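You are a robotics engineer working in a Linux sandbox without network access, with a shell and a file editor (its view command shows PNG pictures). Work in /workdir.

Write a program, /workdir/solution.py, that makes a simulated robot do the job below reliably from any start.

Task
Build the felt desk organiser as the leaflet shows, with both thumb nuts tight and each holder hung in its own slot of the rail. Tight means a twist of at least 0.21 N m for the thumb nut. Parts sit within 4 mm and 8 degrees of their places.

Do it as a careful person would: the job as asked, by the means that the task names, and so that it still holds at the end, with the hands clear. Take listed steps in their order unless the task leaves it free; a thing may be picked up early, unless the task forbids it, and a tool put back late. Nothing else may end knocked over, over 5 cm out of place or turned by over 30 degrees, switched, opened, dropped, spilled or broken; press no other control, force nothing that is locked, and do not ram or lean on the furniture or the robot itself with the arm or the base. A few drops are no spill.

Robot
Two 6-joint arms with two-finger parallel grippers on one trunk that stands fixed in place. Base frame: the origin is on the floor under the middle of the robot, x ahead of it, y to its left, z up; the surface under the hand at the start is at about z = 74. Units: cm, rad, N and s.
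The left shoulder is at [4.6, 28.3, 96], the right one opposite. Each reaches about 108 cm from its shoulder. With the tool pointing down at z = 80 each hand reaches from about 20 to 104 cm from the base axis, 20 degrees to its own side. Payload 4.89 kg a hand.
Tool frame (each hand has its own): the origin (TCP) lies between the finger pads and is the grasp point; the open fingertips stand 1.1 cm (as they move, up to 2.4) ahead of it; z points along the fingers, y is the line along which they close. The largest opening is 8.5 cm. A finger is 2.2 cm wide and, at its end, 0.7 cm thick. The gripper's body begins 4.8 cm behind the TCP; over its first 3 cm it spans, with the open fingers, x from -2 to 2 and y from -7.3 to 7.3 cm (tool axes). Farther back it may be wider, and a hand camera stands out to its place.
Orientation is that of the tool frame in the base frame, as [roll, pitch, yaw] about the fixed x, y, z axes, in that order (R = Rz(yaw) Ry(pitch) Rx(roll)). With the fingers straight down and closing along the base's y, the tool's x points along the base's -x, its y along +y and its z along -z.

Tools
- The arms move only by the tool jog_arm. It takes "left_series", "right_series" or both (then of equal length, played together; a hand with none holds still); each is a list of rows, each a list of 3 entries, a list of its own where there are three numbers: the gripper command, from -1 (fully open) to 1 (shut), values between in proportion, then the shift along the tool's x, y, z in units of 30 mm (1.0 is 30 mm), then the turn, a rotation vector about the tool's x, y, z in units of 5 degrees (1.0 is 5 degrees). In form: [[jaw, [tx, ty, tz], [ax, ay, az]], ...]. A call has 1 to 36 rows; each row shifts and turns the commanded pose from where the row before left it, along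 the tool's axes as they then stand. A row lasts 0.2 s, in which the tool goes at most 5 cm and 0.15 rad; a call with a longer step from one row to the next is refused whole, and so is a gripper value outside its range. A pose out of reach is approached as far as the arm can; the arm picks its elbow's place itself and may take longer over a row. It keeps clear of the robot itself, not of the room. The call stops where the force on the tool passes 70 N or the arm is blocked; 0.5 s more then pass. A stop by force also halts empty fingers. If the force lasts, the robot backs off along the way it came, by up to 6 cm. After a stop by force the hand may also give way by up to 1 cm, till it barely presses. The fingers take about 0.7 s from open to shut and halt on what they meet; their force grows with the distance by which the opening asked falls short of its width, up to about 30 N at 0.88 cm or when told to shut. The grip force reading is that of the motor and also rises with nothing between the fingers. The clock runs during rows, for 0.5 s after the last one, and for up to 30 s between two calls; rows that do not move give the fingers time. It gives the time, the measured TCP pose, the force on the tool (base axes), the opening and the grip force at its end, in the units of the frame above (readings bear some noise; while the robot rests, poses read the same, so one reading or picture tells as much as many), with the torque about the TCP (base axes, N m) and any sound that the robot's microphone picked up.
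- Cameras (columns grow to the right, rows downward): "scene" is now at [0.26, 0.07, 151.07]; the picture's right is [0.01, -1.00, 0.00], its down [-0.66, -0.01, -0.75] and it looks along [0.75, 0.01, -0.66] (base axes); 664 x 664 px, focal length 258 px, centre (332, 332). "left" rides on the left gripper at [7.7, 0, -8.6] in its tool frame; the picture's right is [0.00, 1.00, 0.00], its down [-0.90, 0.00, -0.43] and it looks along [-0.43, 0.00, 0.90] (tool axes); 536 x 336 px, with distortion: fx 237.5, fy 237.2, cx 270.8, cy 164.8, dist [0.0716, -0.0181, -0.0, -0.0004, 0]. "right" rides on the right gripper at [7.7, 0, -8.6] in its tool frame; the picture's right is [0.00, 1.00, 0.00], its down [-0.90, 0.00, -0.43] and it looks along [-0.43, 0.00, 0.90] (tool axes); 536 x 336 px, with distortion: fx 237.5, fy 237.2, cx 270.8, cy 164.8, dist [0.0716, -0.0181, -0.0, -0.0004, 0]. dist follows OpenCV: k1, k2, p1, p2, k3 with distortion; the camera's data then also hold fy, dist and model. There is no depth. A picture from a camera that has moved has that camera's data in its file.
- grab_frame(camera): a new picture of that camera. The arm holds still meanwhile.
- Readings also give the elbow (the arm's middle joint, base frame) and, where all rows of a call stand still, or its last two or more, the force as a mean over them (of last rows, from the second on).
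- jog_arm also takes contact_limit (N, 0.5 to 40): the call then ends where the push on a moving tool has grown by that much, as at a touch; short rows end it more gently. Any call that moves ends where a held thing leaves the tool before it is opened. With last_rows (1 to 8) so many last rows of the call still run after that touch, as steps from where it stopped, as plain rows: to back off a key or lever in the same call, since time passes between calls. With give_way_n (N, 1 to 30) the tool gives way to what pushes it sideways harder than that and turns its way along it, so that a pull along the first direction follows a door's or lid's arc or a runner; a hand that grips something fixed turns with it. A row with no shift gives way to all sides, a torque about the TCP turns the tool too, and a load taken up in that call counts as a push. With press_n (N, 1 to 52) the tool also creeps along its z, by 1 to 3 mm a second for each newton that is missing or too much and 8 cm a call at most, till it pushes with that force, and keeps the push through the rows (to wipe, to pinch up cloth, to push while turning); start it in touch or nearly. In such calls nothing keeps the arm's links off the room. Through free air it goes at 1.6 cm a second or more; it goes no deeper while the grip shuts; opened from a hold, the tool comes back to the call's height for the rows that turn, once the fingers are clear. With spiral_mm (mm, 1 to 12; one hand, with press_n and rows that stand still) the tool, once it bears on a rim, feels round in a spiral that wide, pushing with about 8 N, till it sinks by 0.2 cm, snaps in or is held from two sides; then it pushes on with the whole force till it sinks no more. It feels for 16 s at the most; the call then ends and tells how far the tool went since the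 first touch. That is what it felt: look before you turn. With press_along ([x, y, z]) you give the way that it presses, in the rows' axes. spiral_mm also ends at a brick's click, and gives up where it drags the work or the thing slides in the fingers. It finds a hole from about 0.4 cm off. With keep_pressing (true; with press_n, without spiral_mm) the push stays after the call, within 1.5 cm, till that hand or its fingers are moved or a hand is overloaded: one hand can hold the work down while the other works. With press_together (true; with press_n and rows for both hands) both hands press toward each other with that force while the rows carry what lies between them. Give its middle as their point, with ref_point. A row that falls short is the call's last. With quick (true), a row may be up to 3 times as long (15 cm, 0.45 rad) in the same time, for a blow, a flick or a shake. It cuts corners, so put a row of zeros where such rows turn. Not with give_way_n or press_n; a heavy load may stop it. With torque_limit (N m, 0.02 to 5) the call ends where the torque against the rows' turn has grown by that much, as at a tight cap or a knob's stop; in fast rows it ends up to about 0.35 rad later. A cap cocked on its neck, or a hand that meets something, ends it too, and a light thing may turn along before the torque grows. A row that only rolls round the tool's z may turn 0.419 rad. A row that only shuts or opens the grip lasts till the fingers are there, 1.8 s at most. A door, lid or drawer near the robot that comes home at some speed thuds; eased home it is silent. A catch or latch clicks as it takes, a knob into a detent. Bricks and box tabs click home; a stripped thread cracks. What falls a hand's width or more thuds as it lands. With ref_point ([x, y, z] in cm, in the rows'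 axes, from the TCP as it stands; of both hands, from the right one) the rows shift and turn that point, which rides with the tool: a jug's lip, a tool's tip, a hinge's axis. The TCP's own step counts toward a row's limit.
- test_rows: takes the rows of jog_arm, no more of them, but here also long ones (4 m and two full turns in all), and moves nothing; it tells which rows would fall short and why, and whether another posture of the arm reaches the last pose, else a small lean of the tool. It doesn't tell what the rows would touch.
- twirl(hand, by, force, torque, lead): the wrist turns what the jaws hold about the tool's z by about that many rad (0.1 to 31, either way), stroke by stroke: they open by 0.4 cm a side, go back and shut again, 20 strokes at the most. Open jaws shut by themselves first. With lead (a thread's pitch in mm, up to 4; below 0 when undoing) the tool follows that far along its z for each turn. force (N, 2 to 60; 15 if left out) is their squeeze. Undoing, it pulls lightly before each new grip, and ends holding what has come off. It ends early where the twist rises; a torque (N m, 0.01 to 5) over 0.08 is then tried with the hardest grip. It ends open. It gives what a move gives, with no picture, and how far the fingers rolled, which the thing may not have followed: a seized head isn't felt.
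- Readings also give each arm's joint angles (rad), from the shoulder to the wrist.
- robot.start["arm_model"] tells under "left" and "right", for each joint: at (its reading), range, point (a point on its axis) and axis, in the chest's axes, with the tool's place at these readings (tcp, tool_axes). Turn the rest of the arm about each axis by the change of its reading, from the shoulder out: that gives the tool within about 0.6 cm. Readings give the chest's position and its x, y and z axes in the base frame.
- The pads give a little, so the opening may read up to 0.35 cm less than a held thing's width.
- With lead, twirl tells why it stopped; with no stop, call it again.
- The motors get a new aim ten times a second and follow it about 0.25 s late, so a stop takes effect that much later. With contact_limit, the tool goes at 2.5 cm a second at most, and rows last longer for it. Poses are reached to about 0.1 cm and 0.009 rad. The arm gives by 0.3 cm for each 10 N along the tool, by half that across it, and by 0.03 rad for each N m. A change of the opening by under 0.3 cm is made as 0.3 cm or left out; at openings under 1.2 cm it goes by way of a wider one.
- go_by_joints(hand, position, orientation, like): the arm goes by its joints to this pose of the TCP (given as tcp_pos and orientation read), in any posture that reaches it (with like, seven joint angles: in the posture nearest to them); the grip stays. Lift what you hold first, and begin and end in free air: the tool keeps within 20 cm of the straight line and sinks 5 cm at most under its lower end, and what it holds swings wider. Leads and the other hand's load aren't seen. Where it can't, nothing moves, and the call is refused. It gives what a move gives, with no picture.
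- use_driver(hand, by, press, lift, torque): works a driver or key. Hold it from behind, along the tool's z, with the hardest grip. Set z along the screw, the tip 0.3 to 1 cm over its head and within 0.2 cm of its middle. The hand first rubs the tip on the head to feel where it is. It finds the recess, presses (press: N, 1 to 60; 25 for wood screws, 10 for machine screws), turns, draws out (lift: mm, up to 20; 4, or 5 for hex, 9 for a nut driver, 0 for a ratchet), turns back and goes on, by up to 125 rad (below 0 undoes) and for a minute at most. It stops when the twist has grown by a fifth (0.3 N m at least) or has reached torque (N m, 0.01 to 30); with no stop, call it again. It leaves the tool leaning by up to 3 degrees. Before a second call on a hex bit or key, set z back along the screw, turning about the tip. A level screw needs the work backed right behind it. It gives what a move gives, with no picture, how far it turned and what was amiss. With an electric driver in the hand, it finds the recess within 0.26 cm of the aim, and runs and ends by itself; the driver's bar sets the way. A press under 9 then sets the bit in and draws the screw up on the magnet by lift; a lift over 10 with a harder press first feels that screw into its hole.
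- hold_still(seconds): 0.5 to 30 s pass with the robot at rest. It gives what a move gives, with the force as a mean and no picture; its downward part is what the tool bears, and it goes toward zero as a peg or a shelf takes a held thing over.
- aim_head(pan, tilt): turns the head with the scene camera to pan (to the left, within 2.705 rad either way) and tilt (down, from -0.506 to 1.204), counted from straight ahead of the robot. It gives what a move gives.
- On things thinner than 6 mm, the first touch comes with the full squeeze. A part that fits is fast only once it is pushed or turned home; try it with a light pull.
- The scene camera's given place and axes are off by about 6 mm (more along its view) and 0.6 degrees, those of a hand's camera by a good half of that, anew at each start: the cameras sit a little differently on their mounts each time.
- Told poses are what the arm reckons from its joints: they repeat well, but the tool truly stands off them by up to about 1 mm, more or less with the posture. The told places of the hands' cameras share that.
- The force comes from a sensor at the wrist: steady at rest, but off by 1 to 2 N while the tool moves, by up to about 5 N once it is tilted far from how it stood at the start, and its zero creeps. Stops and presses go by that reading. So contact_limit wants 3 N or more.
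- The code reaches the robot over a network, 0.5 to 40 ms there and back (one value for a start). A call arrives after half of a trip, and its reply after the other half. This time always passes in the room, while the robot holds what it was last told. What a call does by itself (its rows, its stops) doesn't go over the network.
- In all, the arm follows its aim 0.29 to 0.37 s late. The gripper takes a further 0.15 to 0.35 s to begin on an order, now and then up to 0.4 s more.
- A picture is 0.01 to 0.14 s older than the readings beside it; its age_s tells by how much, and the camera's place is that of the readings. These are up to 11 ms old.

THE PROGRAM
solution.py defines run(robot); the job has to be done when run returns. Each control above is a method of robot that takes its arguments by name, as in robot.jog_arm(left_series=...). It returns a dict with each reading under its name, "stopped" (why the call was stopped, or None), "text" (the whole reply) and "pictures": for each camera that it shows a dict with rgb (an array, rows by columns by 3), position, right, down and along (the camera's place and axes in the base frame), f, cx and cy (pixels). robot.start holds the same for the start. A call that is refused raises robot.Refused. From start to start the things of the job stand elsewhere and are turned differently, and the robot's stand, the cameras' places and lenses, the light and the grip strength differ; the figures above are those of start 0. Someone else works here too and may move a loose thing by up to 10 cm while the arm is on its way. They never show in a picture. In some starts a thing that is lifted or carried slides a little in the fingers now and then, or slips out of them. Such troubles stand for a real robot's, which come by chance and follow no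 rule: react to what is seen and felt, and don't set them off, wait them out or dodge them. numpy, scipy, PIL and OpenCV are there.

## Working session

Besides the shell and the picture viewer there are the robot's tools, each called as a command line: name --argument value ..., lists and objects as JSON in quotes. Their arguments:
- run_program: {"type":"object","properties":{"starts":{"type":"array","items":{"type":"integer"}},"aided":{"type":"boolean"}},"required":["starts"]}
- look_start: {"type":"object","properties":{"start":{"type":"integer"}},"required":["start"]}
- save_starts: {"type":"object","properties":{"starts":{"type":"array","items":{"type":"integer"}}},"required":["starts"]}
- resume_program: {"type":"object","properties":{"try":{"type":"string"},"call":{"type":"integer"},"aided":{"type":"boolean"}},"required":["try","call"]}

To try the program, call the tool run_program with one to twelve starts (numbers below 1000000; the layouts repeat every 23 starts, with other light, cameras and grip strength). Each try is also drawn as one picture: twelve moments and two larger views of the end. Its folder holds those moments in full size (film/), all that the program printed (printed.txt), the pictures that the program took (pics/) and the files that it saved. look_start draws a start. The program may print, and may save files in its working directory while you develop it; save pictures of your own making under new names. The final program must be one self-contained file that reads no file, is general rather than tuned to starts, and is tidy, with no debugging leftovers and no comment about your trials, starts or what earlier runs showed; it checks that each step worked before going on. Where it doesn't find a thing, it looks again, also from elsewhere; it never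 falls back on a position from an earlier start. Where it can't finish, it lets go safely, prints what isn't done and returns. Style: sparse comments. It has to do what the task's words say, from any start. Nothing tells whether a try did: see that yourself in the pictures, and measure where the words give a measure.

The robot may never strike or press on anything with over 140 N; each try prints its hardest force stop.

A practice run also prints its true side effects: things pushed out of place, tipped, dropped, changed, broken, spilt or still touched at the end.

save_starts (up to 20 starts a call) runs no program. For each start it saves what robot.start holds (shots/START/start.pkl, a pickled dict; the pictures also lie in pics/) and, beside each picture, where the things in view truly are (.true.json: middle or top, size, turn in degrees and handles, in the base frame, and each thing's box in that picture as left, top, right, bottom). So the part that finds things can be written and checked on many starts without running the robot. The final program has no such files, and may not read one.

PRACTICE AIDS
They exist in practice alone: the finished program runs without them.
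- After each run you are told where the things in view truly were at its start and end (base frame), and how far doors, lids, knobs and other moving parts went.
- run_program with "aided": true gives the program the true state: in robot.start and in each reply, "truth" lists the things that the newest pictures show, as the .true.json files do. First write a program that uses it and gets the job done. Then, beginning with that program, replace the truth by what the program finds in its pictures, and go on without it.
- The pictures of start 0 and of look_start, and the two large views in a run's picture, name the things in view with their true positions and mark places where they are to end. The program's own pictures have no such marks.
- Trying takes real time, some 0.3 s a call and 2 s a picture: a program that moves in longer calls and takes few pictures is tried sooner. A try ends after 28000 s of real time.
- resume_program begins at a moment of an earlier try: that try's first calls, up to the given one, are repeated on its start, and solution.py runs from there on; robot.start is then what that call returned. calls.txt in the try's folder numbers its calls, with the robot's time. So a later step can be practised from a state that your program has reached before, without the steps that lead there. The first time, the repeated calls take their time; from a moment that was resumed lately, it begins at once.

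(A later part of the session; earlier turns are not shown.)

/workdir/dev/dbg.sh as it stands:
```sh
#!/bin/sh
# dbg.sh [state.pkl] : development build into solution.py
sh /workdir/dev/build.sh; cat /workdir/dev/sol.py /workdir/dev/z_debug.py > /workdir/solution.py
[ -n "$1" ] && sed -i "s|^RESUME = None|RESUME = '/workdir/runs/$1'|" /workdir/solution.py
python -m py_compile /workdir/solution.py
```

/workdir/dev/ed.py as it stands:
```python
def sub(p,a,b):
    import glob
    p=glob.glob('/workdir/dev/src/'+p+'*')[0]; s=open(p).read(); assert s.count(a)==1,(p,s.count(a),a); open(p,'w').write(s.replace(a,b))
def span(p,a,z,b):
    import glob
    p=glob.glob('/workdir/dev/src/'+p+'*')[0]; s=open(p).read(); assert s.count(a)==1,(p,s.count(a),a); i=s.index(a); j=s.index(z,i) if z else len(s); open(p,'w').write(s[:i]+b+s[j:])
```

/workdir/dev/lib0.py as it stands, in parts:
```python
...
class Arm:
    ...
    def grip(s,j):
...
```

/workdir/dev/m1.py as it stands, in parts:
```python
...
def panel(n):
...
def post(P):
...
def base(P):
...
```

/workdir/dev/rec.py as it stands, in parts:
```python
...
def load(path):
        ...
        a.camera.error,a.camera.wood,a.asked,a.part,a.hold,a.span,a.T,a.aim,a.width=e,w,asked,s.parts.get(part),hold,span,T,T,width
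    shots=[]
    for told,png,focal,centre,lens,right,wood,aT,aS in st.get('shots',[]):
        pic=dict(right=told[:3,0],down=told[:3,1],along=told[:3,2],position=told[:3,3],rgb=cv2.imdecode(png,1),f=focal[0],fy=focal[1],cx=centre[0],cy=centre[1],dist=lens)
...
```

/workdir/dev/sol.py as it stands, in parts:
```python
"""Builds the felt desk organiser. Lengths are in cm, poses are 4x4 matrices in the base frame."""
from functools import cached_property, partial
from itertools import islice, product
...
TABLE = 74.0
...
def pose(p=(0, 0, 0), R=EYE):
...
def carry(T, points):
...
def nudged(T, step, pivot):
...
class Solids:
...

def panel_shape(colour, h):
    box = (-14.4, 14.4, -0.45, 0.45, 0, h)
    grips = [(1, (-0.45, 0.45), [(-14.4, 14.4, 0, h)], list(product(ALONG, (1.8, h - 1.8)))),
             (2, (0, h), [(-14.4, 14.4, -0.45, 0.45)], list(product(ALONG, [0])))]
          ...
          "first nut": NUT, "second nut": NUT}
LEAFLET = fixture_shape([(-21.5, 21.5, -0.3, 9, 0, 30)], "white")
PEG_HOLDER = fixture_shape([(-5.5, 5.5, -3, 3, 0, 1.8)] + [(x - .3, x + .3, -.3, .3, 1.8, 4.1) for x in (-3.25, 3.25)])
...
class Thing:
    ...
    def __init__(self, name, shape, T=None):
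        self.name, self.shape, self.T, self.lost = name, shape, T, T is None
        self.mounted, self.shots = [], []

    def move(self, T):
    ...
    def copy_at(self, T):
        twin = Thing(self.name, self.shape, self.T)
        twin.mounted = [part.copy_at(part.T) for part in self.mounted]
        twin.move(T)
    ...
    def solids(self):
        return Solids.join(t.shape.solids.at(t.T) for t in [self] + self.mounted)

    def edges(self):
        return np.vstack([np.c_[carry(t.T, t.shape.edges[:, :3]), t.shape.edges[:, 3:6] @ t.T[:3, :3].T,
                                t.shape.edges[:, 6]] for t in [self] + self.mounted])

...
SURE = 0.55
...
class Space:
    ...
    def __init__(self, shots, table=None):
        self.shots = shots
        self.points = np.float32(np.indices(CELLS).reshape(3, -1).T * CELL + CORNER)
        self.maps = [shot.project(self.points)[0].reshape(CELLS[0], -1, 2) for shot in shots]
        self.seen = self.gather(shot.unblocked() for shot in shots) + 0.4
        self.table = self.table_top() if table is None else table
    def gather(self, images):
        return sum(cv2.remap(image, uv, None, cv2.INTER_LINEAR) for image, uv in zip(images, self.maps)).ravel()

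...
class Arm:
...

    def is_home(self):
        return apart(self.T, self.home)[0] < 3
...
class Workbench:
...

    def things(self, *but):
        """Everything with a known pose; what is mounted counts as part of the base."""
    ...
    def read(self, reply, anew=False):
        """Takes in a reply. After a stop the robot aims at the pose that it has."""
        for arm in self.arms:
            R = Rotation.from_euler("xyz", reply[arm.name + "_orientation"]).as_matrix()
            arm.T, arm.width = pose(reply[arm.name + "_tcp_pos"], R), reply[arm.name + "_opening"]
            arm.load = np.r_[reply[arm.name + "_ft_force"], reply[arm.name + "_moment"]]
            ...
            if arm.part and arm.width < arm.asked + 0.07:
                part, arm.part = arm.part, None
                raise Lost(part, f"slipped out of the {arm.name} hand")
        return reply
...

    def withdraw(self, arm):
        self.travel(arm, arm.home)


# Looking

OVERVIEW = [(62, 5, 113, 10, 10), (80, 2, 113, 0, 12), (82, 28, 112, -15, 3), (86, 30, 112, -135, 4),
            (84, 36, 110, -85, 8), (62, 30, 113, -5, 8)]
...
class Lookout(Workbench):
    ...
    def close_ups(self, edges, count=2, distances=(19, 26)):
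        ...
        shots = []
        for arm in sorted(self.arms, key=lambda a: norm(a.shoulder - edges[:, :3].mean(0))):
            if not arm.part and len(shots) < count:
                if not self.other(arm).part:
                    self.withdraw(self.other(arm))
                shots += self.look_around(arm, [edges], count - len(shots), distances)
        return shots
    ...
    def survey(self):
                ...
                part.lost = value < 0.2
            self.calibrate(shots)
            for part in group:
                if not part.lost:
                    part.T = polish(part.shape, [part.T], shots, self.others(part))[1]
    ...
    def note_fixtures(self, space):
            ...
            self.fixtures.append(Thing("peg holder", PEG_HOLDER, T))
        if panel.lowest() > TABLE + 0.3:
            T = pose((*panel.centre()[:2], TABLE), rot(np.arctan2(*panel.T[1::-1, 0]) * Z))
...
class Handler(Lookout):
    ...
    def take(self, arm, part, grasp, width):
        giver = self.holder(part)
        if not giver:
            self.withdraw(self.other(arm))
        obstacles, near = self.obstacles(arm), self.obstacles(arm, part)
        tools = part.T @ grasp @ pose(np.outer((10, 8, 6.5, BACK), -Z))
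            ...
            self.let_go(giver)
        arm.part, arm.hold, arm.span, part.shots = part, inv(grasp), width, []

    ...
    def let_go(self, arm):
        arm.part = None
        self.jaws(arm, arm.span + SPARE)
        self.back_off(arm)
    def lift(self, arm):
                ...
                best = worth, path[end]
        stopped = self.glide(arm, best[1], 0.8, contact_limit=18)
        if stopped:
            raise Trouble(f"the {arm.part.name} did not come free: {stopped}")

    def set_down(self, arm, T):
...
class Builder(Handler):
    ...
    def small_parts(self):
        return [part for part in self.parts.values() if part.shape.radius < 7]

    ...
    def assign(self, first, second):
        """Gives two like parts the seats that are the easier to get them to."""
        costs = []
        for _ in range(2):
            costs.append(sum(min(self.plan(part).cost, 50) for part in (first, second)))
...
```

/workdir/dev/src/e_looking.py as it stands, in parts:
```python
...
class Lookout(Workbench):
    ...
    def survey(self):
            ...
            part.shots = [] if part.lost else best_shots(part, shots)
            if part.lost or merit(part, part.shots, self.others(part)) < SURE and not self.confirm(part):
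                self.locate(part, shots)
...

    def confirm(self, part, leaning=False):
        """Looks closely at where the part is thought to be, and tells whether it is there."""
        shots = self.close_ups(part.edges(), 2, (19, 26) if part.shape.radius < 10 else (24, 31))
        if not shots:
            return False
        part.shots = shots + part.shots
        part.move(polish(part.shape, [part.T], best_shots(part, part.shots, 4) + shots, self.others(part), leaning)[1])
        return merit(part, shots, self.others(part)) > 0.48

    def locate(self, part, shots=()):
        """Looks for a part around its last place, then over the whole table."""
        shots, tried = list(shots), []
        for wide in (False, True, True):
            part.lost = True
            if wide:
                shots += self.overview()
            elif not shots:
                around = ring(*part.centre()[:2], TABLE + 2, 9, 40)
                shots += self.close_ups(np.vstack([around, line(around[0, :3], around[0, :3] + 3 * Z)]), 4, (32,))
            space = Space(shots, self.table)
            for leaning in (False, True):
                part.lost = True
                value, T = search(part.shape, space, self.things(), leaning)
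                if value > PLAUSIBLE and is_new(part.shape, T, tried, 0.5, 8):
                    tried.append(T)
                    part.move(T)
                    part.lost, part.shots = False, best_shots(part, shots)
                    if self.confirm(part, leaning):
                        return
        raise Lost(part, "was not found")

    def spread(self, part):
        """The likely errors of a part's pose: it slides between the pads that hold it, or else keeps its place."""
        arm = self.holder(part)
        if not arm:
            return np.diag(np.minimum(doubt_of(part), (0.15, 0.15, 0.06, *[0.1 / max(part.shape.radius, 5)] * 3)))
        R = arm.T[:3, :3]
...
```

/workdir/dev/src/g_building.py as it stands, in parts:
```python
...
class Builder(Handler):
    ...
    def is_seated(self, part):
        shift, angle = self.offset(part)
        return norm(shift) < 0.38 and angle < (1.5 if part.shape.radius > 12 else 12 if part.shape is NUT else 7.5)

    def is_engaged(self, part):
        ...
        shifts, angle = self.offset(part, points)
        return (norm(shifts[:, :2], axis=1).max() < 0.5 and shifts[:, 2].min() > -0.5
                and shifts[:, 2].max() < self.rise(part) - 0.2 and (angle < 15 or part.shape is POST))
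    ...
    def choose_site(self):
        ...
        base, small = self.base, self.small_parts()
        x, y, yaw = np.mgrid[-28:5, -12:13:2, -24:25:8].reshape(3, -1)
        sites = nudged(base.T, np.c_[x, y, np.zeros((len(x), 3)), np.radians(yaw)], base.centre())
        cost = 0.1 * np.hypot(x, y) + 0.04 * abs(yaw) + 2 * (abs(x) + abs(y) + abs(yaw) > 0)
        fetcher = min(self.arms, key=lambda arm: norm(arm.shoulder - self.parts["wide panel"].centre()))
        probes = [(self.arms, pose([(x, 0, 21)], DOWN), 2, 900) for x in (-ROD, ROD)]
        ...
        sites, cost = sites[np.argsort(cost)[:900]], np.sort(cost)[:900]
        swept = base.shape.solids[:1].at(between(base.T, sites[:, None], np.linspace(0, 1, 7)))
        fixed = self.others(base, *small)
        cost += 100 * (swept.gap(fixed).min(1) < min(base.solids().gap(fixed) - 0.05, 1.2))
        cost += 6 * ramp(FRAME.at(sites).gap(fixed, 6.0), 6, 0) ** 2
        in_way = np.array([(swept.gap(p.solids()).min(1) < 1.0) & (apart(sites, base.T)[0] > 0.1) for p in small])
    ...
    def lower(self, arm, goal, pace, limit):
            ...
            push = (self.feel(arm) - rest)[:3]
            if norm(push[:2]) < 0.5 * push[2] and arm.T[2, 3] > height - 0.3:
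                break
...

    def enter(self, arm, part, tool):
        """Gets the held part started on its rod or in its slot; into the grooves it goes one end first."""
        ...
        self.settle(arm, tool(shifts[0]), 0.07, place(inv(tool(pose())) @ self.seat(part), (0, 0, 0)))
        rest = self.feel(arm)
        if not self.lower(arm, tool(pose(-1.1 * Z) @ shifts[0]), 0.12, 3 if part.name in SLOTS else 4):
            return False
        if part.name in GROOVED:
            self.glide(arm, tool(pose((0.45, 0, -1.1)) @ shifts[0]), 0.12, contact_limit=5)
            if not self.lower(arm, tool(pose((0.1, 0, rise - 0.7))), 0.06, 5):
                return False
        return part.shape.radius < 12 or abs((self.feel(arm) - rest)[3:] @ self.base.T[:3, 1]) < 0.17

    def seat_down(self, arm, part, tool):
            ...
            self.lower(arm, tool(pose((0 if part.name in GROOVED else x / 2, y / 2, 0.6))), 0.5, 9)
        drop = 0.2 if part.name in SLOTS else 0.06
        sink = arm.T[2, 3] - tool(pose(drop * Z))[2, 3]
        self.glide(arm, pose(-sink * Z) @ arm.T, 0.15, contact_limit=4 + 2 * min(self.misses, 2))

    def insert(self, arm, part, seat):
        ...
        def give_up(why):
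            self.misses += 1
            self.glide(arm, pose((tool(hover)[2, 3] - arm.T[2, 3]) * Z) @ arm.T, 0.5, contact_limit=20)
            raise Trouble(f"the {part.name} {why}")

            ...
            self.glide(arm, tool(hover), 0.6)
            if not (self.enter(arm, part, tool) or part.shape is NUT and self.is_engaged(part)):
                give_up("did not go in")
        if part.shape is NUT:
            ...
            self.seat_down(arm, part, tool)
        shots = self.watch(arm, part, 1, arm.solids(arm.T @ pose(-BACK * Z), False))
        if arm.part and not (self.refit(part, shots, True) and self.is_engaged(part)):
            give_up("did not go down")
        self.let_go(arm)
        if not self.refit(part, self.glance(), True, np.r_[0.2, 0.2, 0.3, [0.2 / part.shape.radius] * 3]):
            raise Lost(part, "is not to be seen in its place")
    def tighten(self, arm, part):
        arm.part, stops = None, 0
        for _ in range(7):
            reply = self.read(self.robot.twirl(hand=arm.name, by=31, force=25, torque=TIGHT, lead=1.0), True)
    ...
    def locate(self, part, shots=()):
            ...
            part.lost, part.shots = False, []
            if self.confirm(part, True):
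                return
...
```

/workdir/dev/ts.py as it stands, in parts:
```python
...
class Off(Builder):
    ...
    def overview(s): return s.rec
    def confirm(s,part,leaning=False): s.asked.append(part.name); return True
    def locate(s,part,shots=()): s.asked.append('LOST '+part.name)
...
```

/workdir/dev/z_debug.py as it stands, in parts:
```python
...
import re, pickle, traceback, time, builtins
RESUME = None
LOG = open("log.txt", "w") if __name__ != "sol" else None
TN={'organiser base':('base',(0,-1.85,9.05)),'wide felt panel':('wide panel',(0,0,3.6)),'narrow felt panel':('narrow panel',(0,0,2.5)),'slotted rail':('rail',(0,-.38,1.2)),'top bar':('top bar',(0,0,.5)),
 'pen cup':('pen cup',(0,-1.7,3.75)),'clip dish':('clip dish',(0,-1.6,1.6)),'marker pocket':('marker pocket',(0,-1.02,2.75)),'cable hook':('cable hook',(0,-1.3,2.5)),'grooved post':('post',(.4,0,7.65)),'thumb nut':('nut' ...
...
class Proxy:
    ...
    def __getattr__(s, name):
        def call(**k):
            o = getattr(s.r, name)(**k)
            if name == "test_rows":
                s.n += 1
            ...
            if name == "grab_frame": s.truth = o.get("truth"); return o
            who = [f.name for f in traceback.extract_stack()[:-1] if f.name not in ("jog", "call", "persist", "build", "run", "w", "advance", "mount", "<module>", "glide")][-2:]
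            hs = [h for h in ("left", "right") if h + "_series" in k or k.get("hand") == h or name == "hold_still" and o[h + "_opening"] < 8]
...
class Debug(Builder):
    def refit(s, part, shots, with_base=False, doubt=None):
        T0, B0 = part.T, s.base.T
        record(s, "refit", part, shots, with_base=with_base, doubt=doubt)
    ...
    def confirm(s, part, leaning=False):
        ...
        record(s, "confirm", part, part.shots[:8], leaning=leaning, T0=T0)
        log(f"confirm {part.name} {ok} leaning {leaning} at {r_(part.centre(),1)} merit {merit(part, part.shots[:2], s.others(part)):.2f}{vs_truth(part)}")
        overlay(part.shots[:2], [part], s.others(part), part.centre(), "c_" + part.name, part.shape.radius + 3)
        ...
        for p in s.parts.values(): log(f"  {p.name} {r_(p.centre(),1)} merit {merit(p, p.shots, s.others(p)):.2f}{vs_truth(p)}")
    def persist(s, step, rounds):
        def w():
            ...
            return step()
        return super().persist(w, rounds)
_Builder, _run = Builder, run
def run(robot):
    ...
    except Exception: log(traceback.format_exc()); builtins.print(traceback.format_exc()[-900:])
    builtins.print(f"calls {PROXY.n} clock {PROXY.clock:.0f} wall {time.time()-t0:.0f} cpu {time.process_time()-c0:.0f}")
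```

View /workdir/view/a.png

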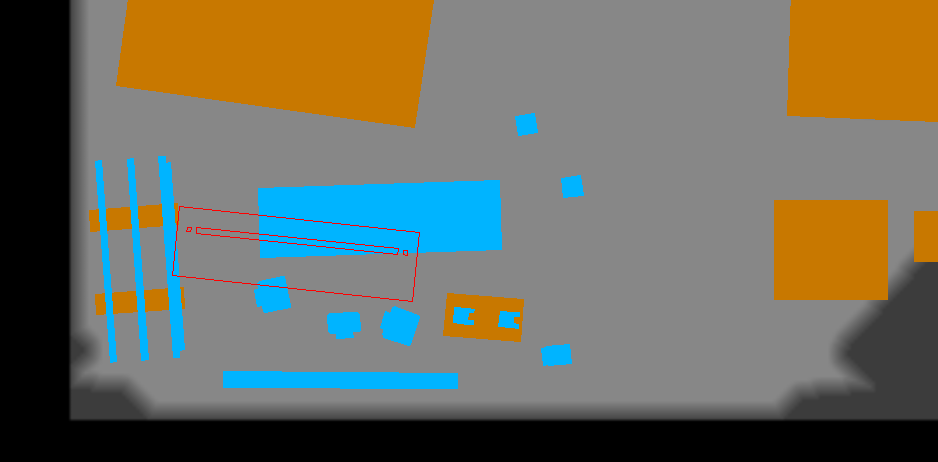

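```bash
cd /workdir/dev; export OMP_NUM_THREADS=1 OPENBLAS_NUM_THREADS=1; python - <<'E'
from ed import *
# site
sub('g_','''        x, y, yaw = np.mgrid[-28:5, -12:13:2, -24:25:8].reshape(3, -1)
        sites = nudged(base.T, np.c_[x, y, np.zeros((len(x), 3)), np.radians(yaw)], base.centre())
        cost = 0.1 * np.hypot(x, y) + 0.04 * abs(yaw) + 2 * (abs(x) + abs(y) + abs(yaw) > 0)
''','''        x, y, yaw = np.mgrid[-28:5, -12:13:2, -24:25:4].reshape(3, -1)
        sites = nudged(base.T, np.c_[x, y, np.zeros((len(x), 3)), np.radians(yaw)], base.centre())
        cost = 0.1 * np.hypot(x, y) + 0.04 * abs(yaw) + 2 * (abs(x) + abs(y) + abs(yaw) > 0)
        fixed, plate = self.others(base, *small), base.shape.solids[:1]
        for t in np.linspace(0, 1, 9)[1:]:
            cost[plate.at(between(base.T, sites, t)).gap(fixed) < min(plate.at(base.T).gap(fixed) - 0.05, 1.2)] = NEVER
''')
sub('g_','''        swept = base.shape.solids[:1].at(between(base.T, sites[:, None], np.linspace(0, 1, 7)))
        fixed = self.others(base, *small)
        cost += 100 * (swept.gap(fixed).min(1) < min(base.solids().gap(fixed) - 0.05, 1.2))
''','''        swept = plate.at(between(base.T, sites[:, None], np.linspace(0, 1, 7)))
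''')
# memory
sub('c_','''        self.points = np.float32(np.indices(CELLS).reshape(3, -1).T * CELL + CORNER)
        self.maps = [shot.project(self.points)[0].reshape(CELLS[0], -1, 2) for shot in shots]
''','''        self.points = np.indices(CELLS, np.float32).reshape(3, -1).T * np.float32(CELL) + np.float32(CORNER)
        sheets = self.points.reshape(CELLS[0], -1, 3)
        self.maps = [np.int16([shot.project(sheet)[0].clip(-9, 999).round() for sheet in sheets]) for shot in shots]
''')
sub('c_','cv2.remap(image, uv, None, cv2.INTER_LINEAR) for','cv2.remap(image, uv, None, cv2.INTER_NEAREST) for')
# pressed felt
sub('b_','''def panel_shape(colour, h):
    box = (-14.4, 14.4, -0.45, 0.45, 0, h)
''','''def panel_shape(colour, h, thickness=0.9):
    box = (-14.4, 14.4, -thickness / 2, thickness / 2, 0, h)
''')
sub('b_','''LEAFLET = fixture''','''SQUEEZED = {"wide panel": panel_shape("blue", 7.2, 0.64), "narrow panel": panel_shape("teal", 5.0, 0.64)}
LEAFLET = fixture''')
sub('b_','''        self.mounted, self.shots = [], []
''','''        self.form, self.mounted, self.shots = shape, [], []
''')
sub('b_','''        twin.mounted = [part.copy_at(part.T) for part in self.mounted]''','''        twin.form, twin.mounted = self.form, [part.copy_at(part.T) for part in self.mounted]''')
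sub('b_','Solids.join(t.shape.solids.at(t.T) for t in [self]','Solids.join(t.form.solids.at(t.T) for t in [self]')
sub('b_','''np.c_[carry(t.T, t.shape.edges[:, :3]), t.shape.edges[:, 3:6] @ t.T[:3, :3].T,
                                t.shape.edges[:, 6]]''','''np.c_[carry(t.T, t.form.edges[:, :3]), t.form.edges[:, 3:6] @ t.T[:3, :3].T,
                                t.form.edges[:, 6]]''')
sub('d_','''    def is_home(self):''','''    def grip(self, part, grasp, width):
        self.part, self.hold, self.span, part.shots = part, inv(grasp), width, []
        if width < 1:
            part.form = SQUEEZED.get(part.name, part.shape)

    def release(self):
        part, self.part = self.part, None
        if part:
            part.form = part.shape
        return part

    def is_home(self):''')
sub('d_','''                part, arm.part = arm.part, None
                raise Lost(part, f"slipped''','''                raise Lost(arm.release(), f"slipped''')
sub('f_','        arm.part, arm.hold, arm.span, part.shots = part, inv(grasp), width, []','        arm.grip(part, grasp, width)')
sub('f_','''        arm.part = None
        self.jaws(arm, arm.span + SPARE)''','''        arm.release()
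        self.jaws(arm, arm.span + SPARE)''')
sub('g_','''        arm.part, stops = None, 0
''','''        arm.release()
        stops = 0
''')
# stuck parts
sub('f_','''        stopped = self.glide(arm, best[1], 0.8, contact_limit=18)
        if stopped:
            raise Trouble(f"the {arm.part.name} did not come free: {stopped}")
''','''        self.draw_out(arm, best[1])

    def draw_out(self, arm, goal):
        """Pulls gently at the held part; one that sticks is put back and let go, lest it take something along."""
        start, part = arm.T, arm.part
        if self.glide(arm, goal, 0.6, contact_limit=9):
            self.glide(arm, start, 0.6, contact_limit=12)
            self.let_go(arm)
            arm.shunned.append(start)
            raise Lost(part, "did not come free")
''')
sub('g_','''            self.glide(arm, pose((tool(hover)[2, 3] - arm.T[2, 3]) * Z) @ arm.T, 0.5, contact_limit=20)
''','''            self.draw_out(arm, pose((tool(hover)[2, 3] - arm.T[2, 3]) * Z) @ arm.T)
''')
sub('g_','''            if not (self.enter(arm, part, tool) or part.shape is NUT and self.is_engaged(part)):
''','''            if not self.enter(arm, part, tool):
''')
sub('g_','''        rest = self.feel(arm)
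        if not self.lower(arm, tool(pose(-1.1''','''        rest = self.feel(arm)
        if part.shape is NUT:
            self.glide(arm, tool(pose(-1.3 * Z) @ shifts[0]), 0.12, contact_limit=4)
            return self.is_caught(arm) or self.misses > 1 and self.is_engaged(part)
        if not self.lower(arm, tool(pose(-1.1''')
sub('g_','''    def enter(self, arm, part, tool):''','''    def is_caught(self, arm):
        """Whether the held part withstands a light pull."""
        start = arm.T
        caught = self.glide(arm, pose(0.6 * Z) @ start, 0.12, contact_limit=4)
        self.glide(arm, start, 0.3, contact_limit=4)
        return bool(caught)

    def enter(self, arm, part, tool):''')
sub('g_','''            if norm(push[:2]) < 0.5 * push[2] and arm.T[2, 3] > height - 0.3:''','''            if norm(push[:2]) < max(0.5 * push[2], 0.8) and arm.T[2, 3] > height - 0.15:''')
sub('g_','@ self.base.T[:3, 1]) < 0.17','@ self.base.T[:3, 1]) < 0.24')
sub('g_','''        drop = 0.2 if part.name in SLOTS else 0.06
        sink = arm.T[2, 3] - tool(pose(drop * Z))[2, 3]
''','''        sink = arm.T[2, 3] - tool(pose(0.1 * Z))[2, 3]
''')
span('g_','        shots = self.watch(arm, part, 1, arm.solids','        self.let_go(arm)\n        if not self.refit','''        retreat = arm.solids(arm.T @ pose(-BACK * Z), False)
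        seen = any(self.refit(part, self.watch(arm, part, count, retreat), True) for count in (1, 2))
        if arm.part and not (seen and self.is_engaged(part)):
            give_up("did not go down")
        if arm.part and abs(self.offset(part)[0][2] - 0.1) > 0.25:
            self.seat_down(arm, part, tool)
''')
sub('g_','shifts[:, 2].min() > -0.5','shifts[:, 2].min() > -1.3')
sub('g_','''        shift, angle = self.offset(part)
        return norm(shift) < 0.38 and''','''        """A holder's weight presses the rail a little into the felt, so it may hang that much lower."""
        shift, angle = self.offset(part)
        shift[2] += np.clip(-shift[2], 0, 0.35) * (part.name in SLOTS)
        return norm(shift) < 0.38 and''')
# locate
span('e_','    def confirm(self','    def spread(','''    def confirm(self, part, leaning=False):
        """Looks closely at where the part is thought to be, and gives the merit of its pose."""
        shots = self.close_ups(part.edges(), 2, (19, 26) if part.shape.radius < 10 else (24, 31))
        if not shots:
            return 0.0
        part.shots = shots + part.shots
        part.move(polish(part.shape, [part.T], best_shots(part, part.shots, 4) + shots, self.others(part), leaning)[1])
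        return merit(part, shots, self.others(part))

    def locate(self, part, shots=()):
        """Looks for a part around its last place, then over the whole table."""
        shots, tried, best = list(shots), [], (0.0, part.T)
        for wide, enough in ((False, 0.45), (True, 0.42), (True, 0.37)):
            if wide:
                shots = shots[-14:] + self.overview()
            elif not shots:
                around = ring(*part.centre()[:2], TABLE + 2, 9, 40)
                shots = self.close_ups(np.vstack([around, line(around[0, :3], around[0, :3] + 3 * Z)]), 4, (32,))
            space = Space(shots, self.table)
            for leaning in (False, True):
                value, T = search(part.shape, space, self.things(part), leaning) if best[0] < SURE else (0, None)
                if value > PLAUSIBLE and is_new(part.shape, T, tried, 0.5, 8):
                    tried.append(T)
                    part.move(T)
                    part.lost, part.shots = False, best_shots(part, shots)
                    best = max(best, (self.confirm(part, leaning), part.T, part.shots), key=lambda found: found[0])
            part.lost = best[0] < enough
            if not part.lost:
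                part.move(best[1])
                part.shots = best[2]
                return
            del space
        part.searches += 1
        raise Lost(part, "was not found")

''')
sub('e_','< SURE and not self.confirm(part):','< SURE and self.confirm(part) < 0.45:')
sub('g_','if self.confirm(part, True):','if self.confirm(part, True) > 0.45:')
sub('b_','''        self.form, self.mounted, self.shots = shape, [], []
''','''        self.form, self.mounted, self.shots, self.searches = shape, [], [], 0
''')
E
grep -n "given_up\|def persist" -A0 src/g_building.py; grep -n "def survey" -A28 src/e_looking.py | tail -12
```

```text
33:        self.site, self.tight, self.given_up = None, set(), set()
--
325:    def persist(self, step, rounds):
--
332:                    if part.lost and part not in self.given_up:
--
366:                self.given_up.add(part)
--
376:    builder.given_up = set(builder.parts.values())
122-            space = Space(shots, self.table)
123-        for part in self.parts.values():
124-            part.shots = [] if part.lost else best_shots(part, shots)
125-            if part.lost or merit(part, part.shots, self.others(part)) < SURE and self.confirm(part) < 0.45:
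126-                self.locate(part, shots)
127-        self.note_fixtures(space)
128-
129-    def note_fixtures(self, space):
130-        """Adds the holders that the posts and panels stand in, and whatever else is not bare table."""
131-        first, second, panel = (self.parts[name] for name in ("first post", "second post", "narrow panel"))
132-        if min(first.lowest(), second.lowest()) > TABLE + 1:
133-            a, b = first.T[:2, 3], second.T[:2, 3]
```

```bash
cd /workdir/dev; export OMP_NUM_THREADS=1 OPENBLAS_NUM_THREADS=1; python - <<'E'
from ed import *
sub('a_','from functools','from contextlib import suppress\nfrom functools')
sub('e_','''                self.locate(part, shots)
        self.note_fixtures''','''                with suppress(Lost):
                    self.locate(part, shots)
        self.note_fixtures''')
sub('e_','if min(first.lowest(), second.lowest()) > TABLE + 1:','if all(not post.lost and post.lowest() > TABLE + 1 for post in (first, second)):')
sub('e_','if panel.lowest() > TABLE + 0.3:','if not panel.lost and panel.lowest() > TABLE + 0.3:')
sub('e_','''            self.calibrate(shots)
            space = Space(shots, self.table)
''','''            self.calibrate(shots)
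            space.project()
''')
sub('c_','''        sheets = self.points.reshape(CELLS[0], -1, 3)
        self.maps = [np.int16([shot.project(sheet)[0].clip(-9, 999).round() for sheet in sheets]) for shot in shots]
        self.seen = self.gather(shot.unblocked() for shot in shots) + 0.4
        self.table = self.table_top() if table is None else table
''','''        self.maps = np.empty((len(shots), CELLS[0], CELLS[1] * CELLS[2], 2), np.int16)
        self.project()
        self.table = self.table_top() if table is None else table

    def project(self):
        for shot, maps in zip(self.shots, self.maps):
            for sheet, uv in zip(self.points.reshape(CELLS[0], -1, 3), maps):
                uv[:] = shot.project(sheet)[0].clip(-9, 999).round()
        self.seen = self.gather(shot.unblocked() for shot in self.shots) + 0.4
''')
sub('e_','''            del space
''','')
sub('e_','''        for arm in self.arms:
            self.withdraw(self.other(arm))
            for x, y, z, heading, tilt in OVERVIEW:''','''        for arm in self.free_arms():
            self.make_room(arm)
            for x, y, z, heading, tilt in OVERVIEW:''')
sub('e_','''        for arm in sorted(self.arms, key=lambda a: norm(a.shoulder - edges[:, :3].mean(0))):
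            if not arm.part and len(shots) < count:
                if not self.other(arm).part:
                    self.withdraw(self.other(arm))
''','''        for arm in sorted(self.free_arms(), key=lambda a: norm(a.shoulder - edges[:, :3].mean(0))):
            if len(shots) < count:
                self.make_room(arm)
''')
sub('d_','''    def withdraw(self, arm):
        self.travel(arm, arm.home)
''','''    def withdraw(self, arm):
        self.travel(arm, arm.home)

    def make_room(self, arm):
        if not self.other(arm).part:
            self.withdraw(self.other(arm))
''')
sub('d_','''    def things(self, *but):''','''    def free_arms(self):
        return [arm for arm in self.arms if not arm.part]

    def things(self, *but):''')
sub('f_','''        if not giver:
            self.withdraw(self.other(arm))
''','''        self.make_room(arm)
''')
span('g_','    def locate(self',None,'''    def locate(self, part, shots=()):
        """The frame, and a part that was last seen in it, are first looked for in their places."""
        if part.mounted:
            part.lost = not self.follow(part, 2 * np.diag(PUSHED), self.close_ups(part.edges(), 3, (28, 36)))
        elif self.site is not None and part is not self.base and self.is_engaged(part):
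            part.lost, part.shots = False, []
            part.lost = self.confirm(part, True) < 0.45
        else:
            part.lost = True
        if part.lost:
            super().locate(part, shots)

    def persist(self, step, *needed):
        """Repeats a step until it tells that it is done, and picks up after whatever goes wrong."""
        troubles = 0
        for _ in range(32):
            try:
                for part in self.parts.values():
                    if part.lost and part.searches < 2:
                        self.locate(part)
                if troubles > 9 or any(part.lost for part in (self.base, *needed)):
                    break
                if step():
                    return True
            except (Trouble, self.robot.Refused) as trouble:
                print(trouble)
                troubles += 1
        return False

    def let_be(self):
        """Sets down whatever is held and draws both hands back."""
        for attempt, arm in product(range(3), self.arms):
            with suppress(Trouble, self.robot.Refused):
                if arm.part and self.is_engaged(arm.part):
                    self.let_go(arm)
                elif arm.part and attempt < 2:
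                    self.put_aside(arm)
                elif arm.part:
                    self.glide(arm, pose((TABLE - 0.5 - arm.part.lowest()) * Z) @ arm.T, 0.5, contact_limit=4)
                    self.let_go(arm)
                self.withdraw(arm)

    def build(self):
        """Does the leaflet's steps in their order, as far as they can be done."""
        self.survey()
        if not self.base.mounted:
            self.persist(self.prepare, *self.parts.values())
        for name in SEATS:
            part = self.parts[name]
            if part in self.base.mounted:
                continue
            if name.startswith("first"):
                self.assign(part, self.parts[name.replace("first", "second")])
            if not self.persist(partial(self.mount, part), part):
                if name not in SLOTS and part.shape is not NUT:
                    return
                self.let_be()


def run(robot):
    builder = Builder(robot)
    try:
        builder.build()
    except (Trouble, robot.Refused) as trouble:
        print(trouble)
    builder.let_be()
    missing = [name for name in SEATS if builder.parts[name] not in builder.base.mounted]
    print("Not done: " + ", ".join(missing) if missing else "The organiser is built.")
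''')
sub('g_','self.site, self.tight, self.given_up = None, set(), set()','self.site, self.tight = None, set()')
sub('g_','''        costs = []
        for _ in range(2):''','''        if first.lost or second.lost:
            return
        costs = []
        for _ in range(2):''')
sub('g_','''        return [part for part in self.parts.values() if part.shape.radius < 7]''','''        return [part for part in self.parts.values() if part.shape.radius < 7 and not part.lost]''')
sub('g_','self.persist(self.prepare, *self.parts.values())','self.persist(self.prepare, self.parts["wide panel"])')
s=open('z_debug.py').read()
s=s.replace('''    def persist(s, step, rounds):''','''    def persist(s, step, *needed):''').replace('super().persist(w, rounds)','super().persist(w, *needed)')
s=s.replace('''            o = getattr(s.r, name)(**k)
''','''            if s.n > LIMIT: raise RuntimeError("call limit")
            o = getattr(s.r, name)(**k)
''').replace('RESUME = None\n','RESUME = None\nLIMIT = 1500\n')
s=s.replace('log(f"confirm {part.name} {ok} leaning','log(f"confirm {part.name} {ok:.2f} leaning')
s=s.replace('''cpu {time.process_time()-c0:.0f}")''','''cpu {time.process_time()-c0:.0f} MB {__import__('resource').getrusage(0).ru_maxrss//1024}")''')
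s=s.replace('''"<module>", "glide")''','''"<module>", "glide", "_run_code")''')
s=s.replace('''    def refit(s, part, shots, with_base=False, doubt=None):
        T0''','''    def is_caught(s, arm):
        r = super().is_caught(arm); log("caught", r, r_(s.offset(arm.part)[0])); return r
    def refit(s, part, shots, with_base=False, doubt=None):
        T0''')
open('z_debug.py','w').write(s)
s=open('rec.py').read()
s=s.replace("    shots=[]\n","    for a in s.arms:\n        if a.part: a.grip(a.part,inv(a.hold),a.span)\n    shots=[]\n"); open('rec.py','w').write(s)
s=open('ts.py').read().replace('return True','return 1.0'); open('ts.py','w').write(s)
E
sh dbg.sh; /usr/bin/time -v python ts.py 021_start35 2>&1 | grep -E "start|Maxim"; python t7.py; python reg.py '021_start35/refit_*,021_start28/refit_*,021_start32/refit_*' by | tail -50
```

```text
[87.54796331  7.52373099] [90.55740063  7.78026191]
021/32/0052 clip dish    n1 H 0.58    e0  0.03  0.19 -0.00 -0.06  0.00 |  0.05  0.26  0.08 -0.05  0.00
021/32/0201 wide panel   n2BH 0.59    e0  0.01 -0.06 -0.02 -0.06  0.12 |  0.02 -0.00  0.05  0.84  0.18
021/32/0205 wide panel   n2B  0.52    e0 -0.13 -0.01  0.42  0.80  0.18 | -0.13  0.10  0.45  0.81  0.18
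021/32/0211 wide panel   n1   0.70    e0  0.04  0.16  0.42  0.75  0.00 |  0.04  0.19  0.42  0.75  0.00
021/32/0214 wide panel   n1   0.40    e0  0.05  0.19  0.42  0.76  0.00 |  0.05  0.17  0.41  0.75  0.00
021/32/0220 wide panel   n2BH 0.79    e0 -0.03 -0.08  0.48  0.60  0.17 |  0.21  0.01 -0.35  0.80  0.18
021/32/0224 wide panel   n2B  0.71    e0  0.02 -0.03  0.43  0.51  0.18 |  0.38 -0.02 -0.46  0.52  0.17
021/32/0261 rail         n2B  0.60    e0 -0.04  0.09 -0.01  0.30  0.19 | -0.03  0.06 -0.07  0.25  0.16
021/32/0294 narrow panel n2BH 0.60    e0 -0.07 -0.07 -0.08 -0.07  0.14 |  0.25  0.01 -0.10  0.20  0.14
021/32/0354 top bar      n2BH 0.67    e0 -0.06 -0.02  0.03  0.00  0.10 | -0.10 -0.01  0.09  0.09  0.25
021/32/0374 top bar      n2BH 0.68    e0 -0.12 -0.03  0.06  0.13  0.23 | -0.14  0.01  0.09  0.20  0.27
021/32/0378 top bar      n2B  0.68    e0 -0.14  0.01  0.09  0.20  0.27 | -0.11  0.06 -0.00  0.18  0.27
021/32/0413 top bar      n2BH 0.67    e0 -0.08 -0.05  0.12  0.17  0.11 | -0.10 -0.06  0.13  0.09  0.26
021/32/0471 top bar      n2BH 0.68    e0 -0.07 -0.07  0.14  0.14  0.09 | -0.10 -0.06  0.14  0.09  0.26
021/32/0607 top bar      n2BH 0.68    e0 -0.06 -0.04  0.17  0.07  0.10 | -0.05  0.01  0.11  0.32  0.23
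021/32/0611 top bar      n2B  0.68    e0 -0.05  0.01  0.11  0.32  0.23 | -0.03  0.07  0.04  0.31  0.20
021/32/0630 top bar      n2B  0.61    e0 -0.04  0.08  0.89  0.19  0.22 | -0.00  0.07  0.44  0.26  0.19
021/32/0681 first nut    n2B  0.79    e0  0.01 -0.06  0.00  0.00  0.22 |  0.06 -0.03  0.16  0.00  0.26
021/32/0862 clip dish    n2BH 0.34 NO e0  0.03 -0.08 -0.00  0.01  0.11 |  0.08 -0.10 -0.00  0.01  0.12
021/32/0943 pen cup      n2B  0.52    e0  0.10 -0.21  0.43 -0.37  0.12 |  0.10 -0.16  0.14 -0.33  0.11
021/35/0055 clip dish    n1 H 0.28 NO e0  0.04 -0.21  2.16  0.02  0.00 |  0.04 -0.21  2.16  0.02  0.00
021/35/0192 wide panel   n1   0.05 NO e0 -0.32 -0.72 -0.16  0.00  0.00 | -0.32 -0.72 -0.16  0.00  0.00
021/35/0345 wide panel   n2B  0.69    e0 -0.16  0.09  0.50  0.62  0.01 | -0.14  0.09  0.32  0.62  0.01
021/35/0351 wide panel   n1   0.64    e0 -0.14  0.10  0.42  0.63  0.00 | -0.14  0.10  0.42  0.63  0.00
021/35/0354 wide panel   n1   0.54    e0 -0.14  0.10  0.42  0.63  0.00 | -0.14  0.11  0.42  0.63  0.00
021/35/0360 wide panel   n2BH 0.73    e0 -0.19 -0.01  0.41  0.66  0.01 | -0.24  0.10  0.23  0.39  0.03
021/35/0364 wide panel   n2B  0.77    e0 -0.16  0.00  0.40  0.66  0.03 | -0.12  0.04  0.31  0.65  0.01
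021/35/0370 rail         n1   0.45    e0  0.06 -0.75 -0.02  0.00  0.00 |  0.03 -0.47 -0.00  0.00  0.00
021/35/0373 rail         n1   0.21 NO e0  0.05 -0.45 -0.02  0.00  0.00 |  0.05 -0.45 -0.02  0.00  0.00
021/35/0401 rail         n2BH 0.68    e0 -0.00  0.05  0.00  0.01  0.03 | -0.10  0.05  0.07  0.94  0.08
021/35/0405 rail         n2B  0.66    e0  0.09  0.06  0.14  0.64  0.07 | -0.00 -0.01 -0.00  0.59  0.05
021/35/0411 narrow panel n1   0.08 NO e0  0.11  0.76 -0.10  0.00  0.00 |  0.11  0.76 -0.10  0.00  0.00
021/35/0484 narrow panel n2BH 0.76    e0 -0.08  0.02  0.12 -0.06  0.04 | -0.31  0.05 -0.42  0.49  0.07
021/35/0488 narrow panel n2B  0.73    e0 -0.03  0.17  0.07  0.67  0.06 | -0.04  0.16  0.04  0.66  0.10
021/35/0726 cable hook   n2BH 0.69    e0 -0.04  0.09  0.09 -0.08  0.10 | -0.03  0.26 -0.08 -0.09  0.08
base,held (0, 0) 154 rms  0.09  0.12  0.07  0.06  0.00 mean  0.01  0.05  0.03  0.02  0.00 big 5
base,held (1, 1) 95 rms  0.09  0.10  0.10  0.11  0.16 mean -0.01  0.06  0.03  0.04  0.14 big 8
base,held (1, 0) 62 rms  0.07  0.10  0.11  0.14  0.18 mean -0.02  0.07  0.05  0.07  0.16 big 9
base,held (0, 1) 10 rms  0.07  0.12  0.12  0.04  0.00 mean  0.02  0.07  0.10 -0.01  0.00 big 0
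cpu 0.11
  cable hook     6 mean  0.04  0.14  0.02 -0.06  0.11 sd  0.10  0.07  0.07  0.08  0.06
  clip dish      7 mean -0.00  0.05  0.09 -0.05  0.12 sd  0.05  0.05  0.04  0.04  0.06
  marker pocket  6 mean  0.00  0.05  0.05 -0.05  0.12 sd  0.08  0.12  0.06  0.04  0.07
  narrow panel   8 mean -0.02  0.07 -0.06  0.06  0.12 sd  0.16  0.07  0.11  0.13  0.09
  nut            6 mean  0.00  0.05  0.01  0.00  0.14 sd  0.09  0.09  0.03  0.00  0.06
  pen cup        6 mean  0.01 -0.02  0.09 -0.01  0.09 sd  0.07  0.07  0.03  0.06  0.04
  post           12 mean  0.00  0.07 -0.00  0.02  0.12 sd  0.05  0.08  0.07  0.01  0.07
  rail           6 mean -0.01  0.06  0.03  0.13  0.14 sd  0.08  0.05  0.04  0.15  0.07
  top bar        30 mean -0.04  0.07  0.04  0.08  0.19 sd  0.05  0.06  0.06  0.07  0.07
  wide panel     8 mean -0.00  0.06 -0.01  0.16  0.12 sd  0.13  0.05  0.20  0.12  0.07
```

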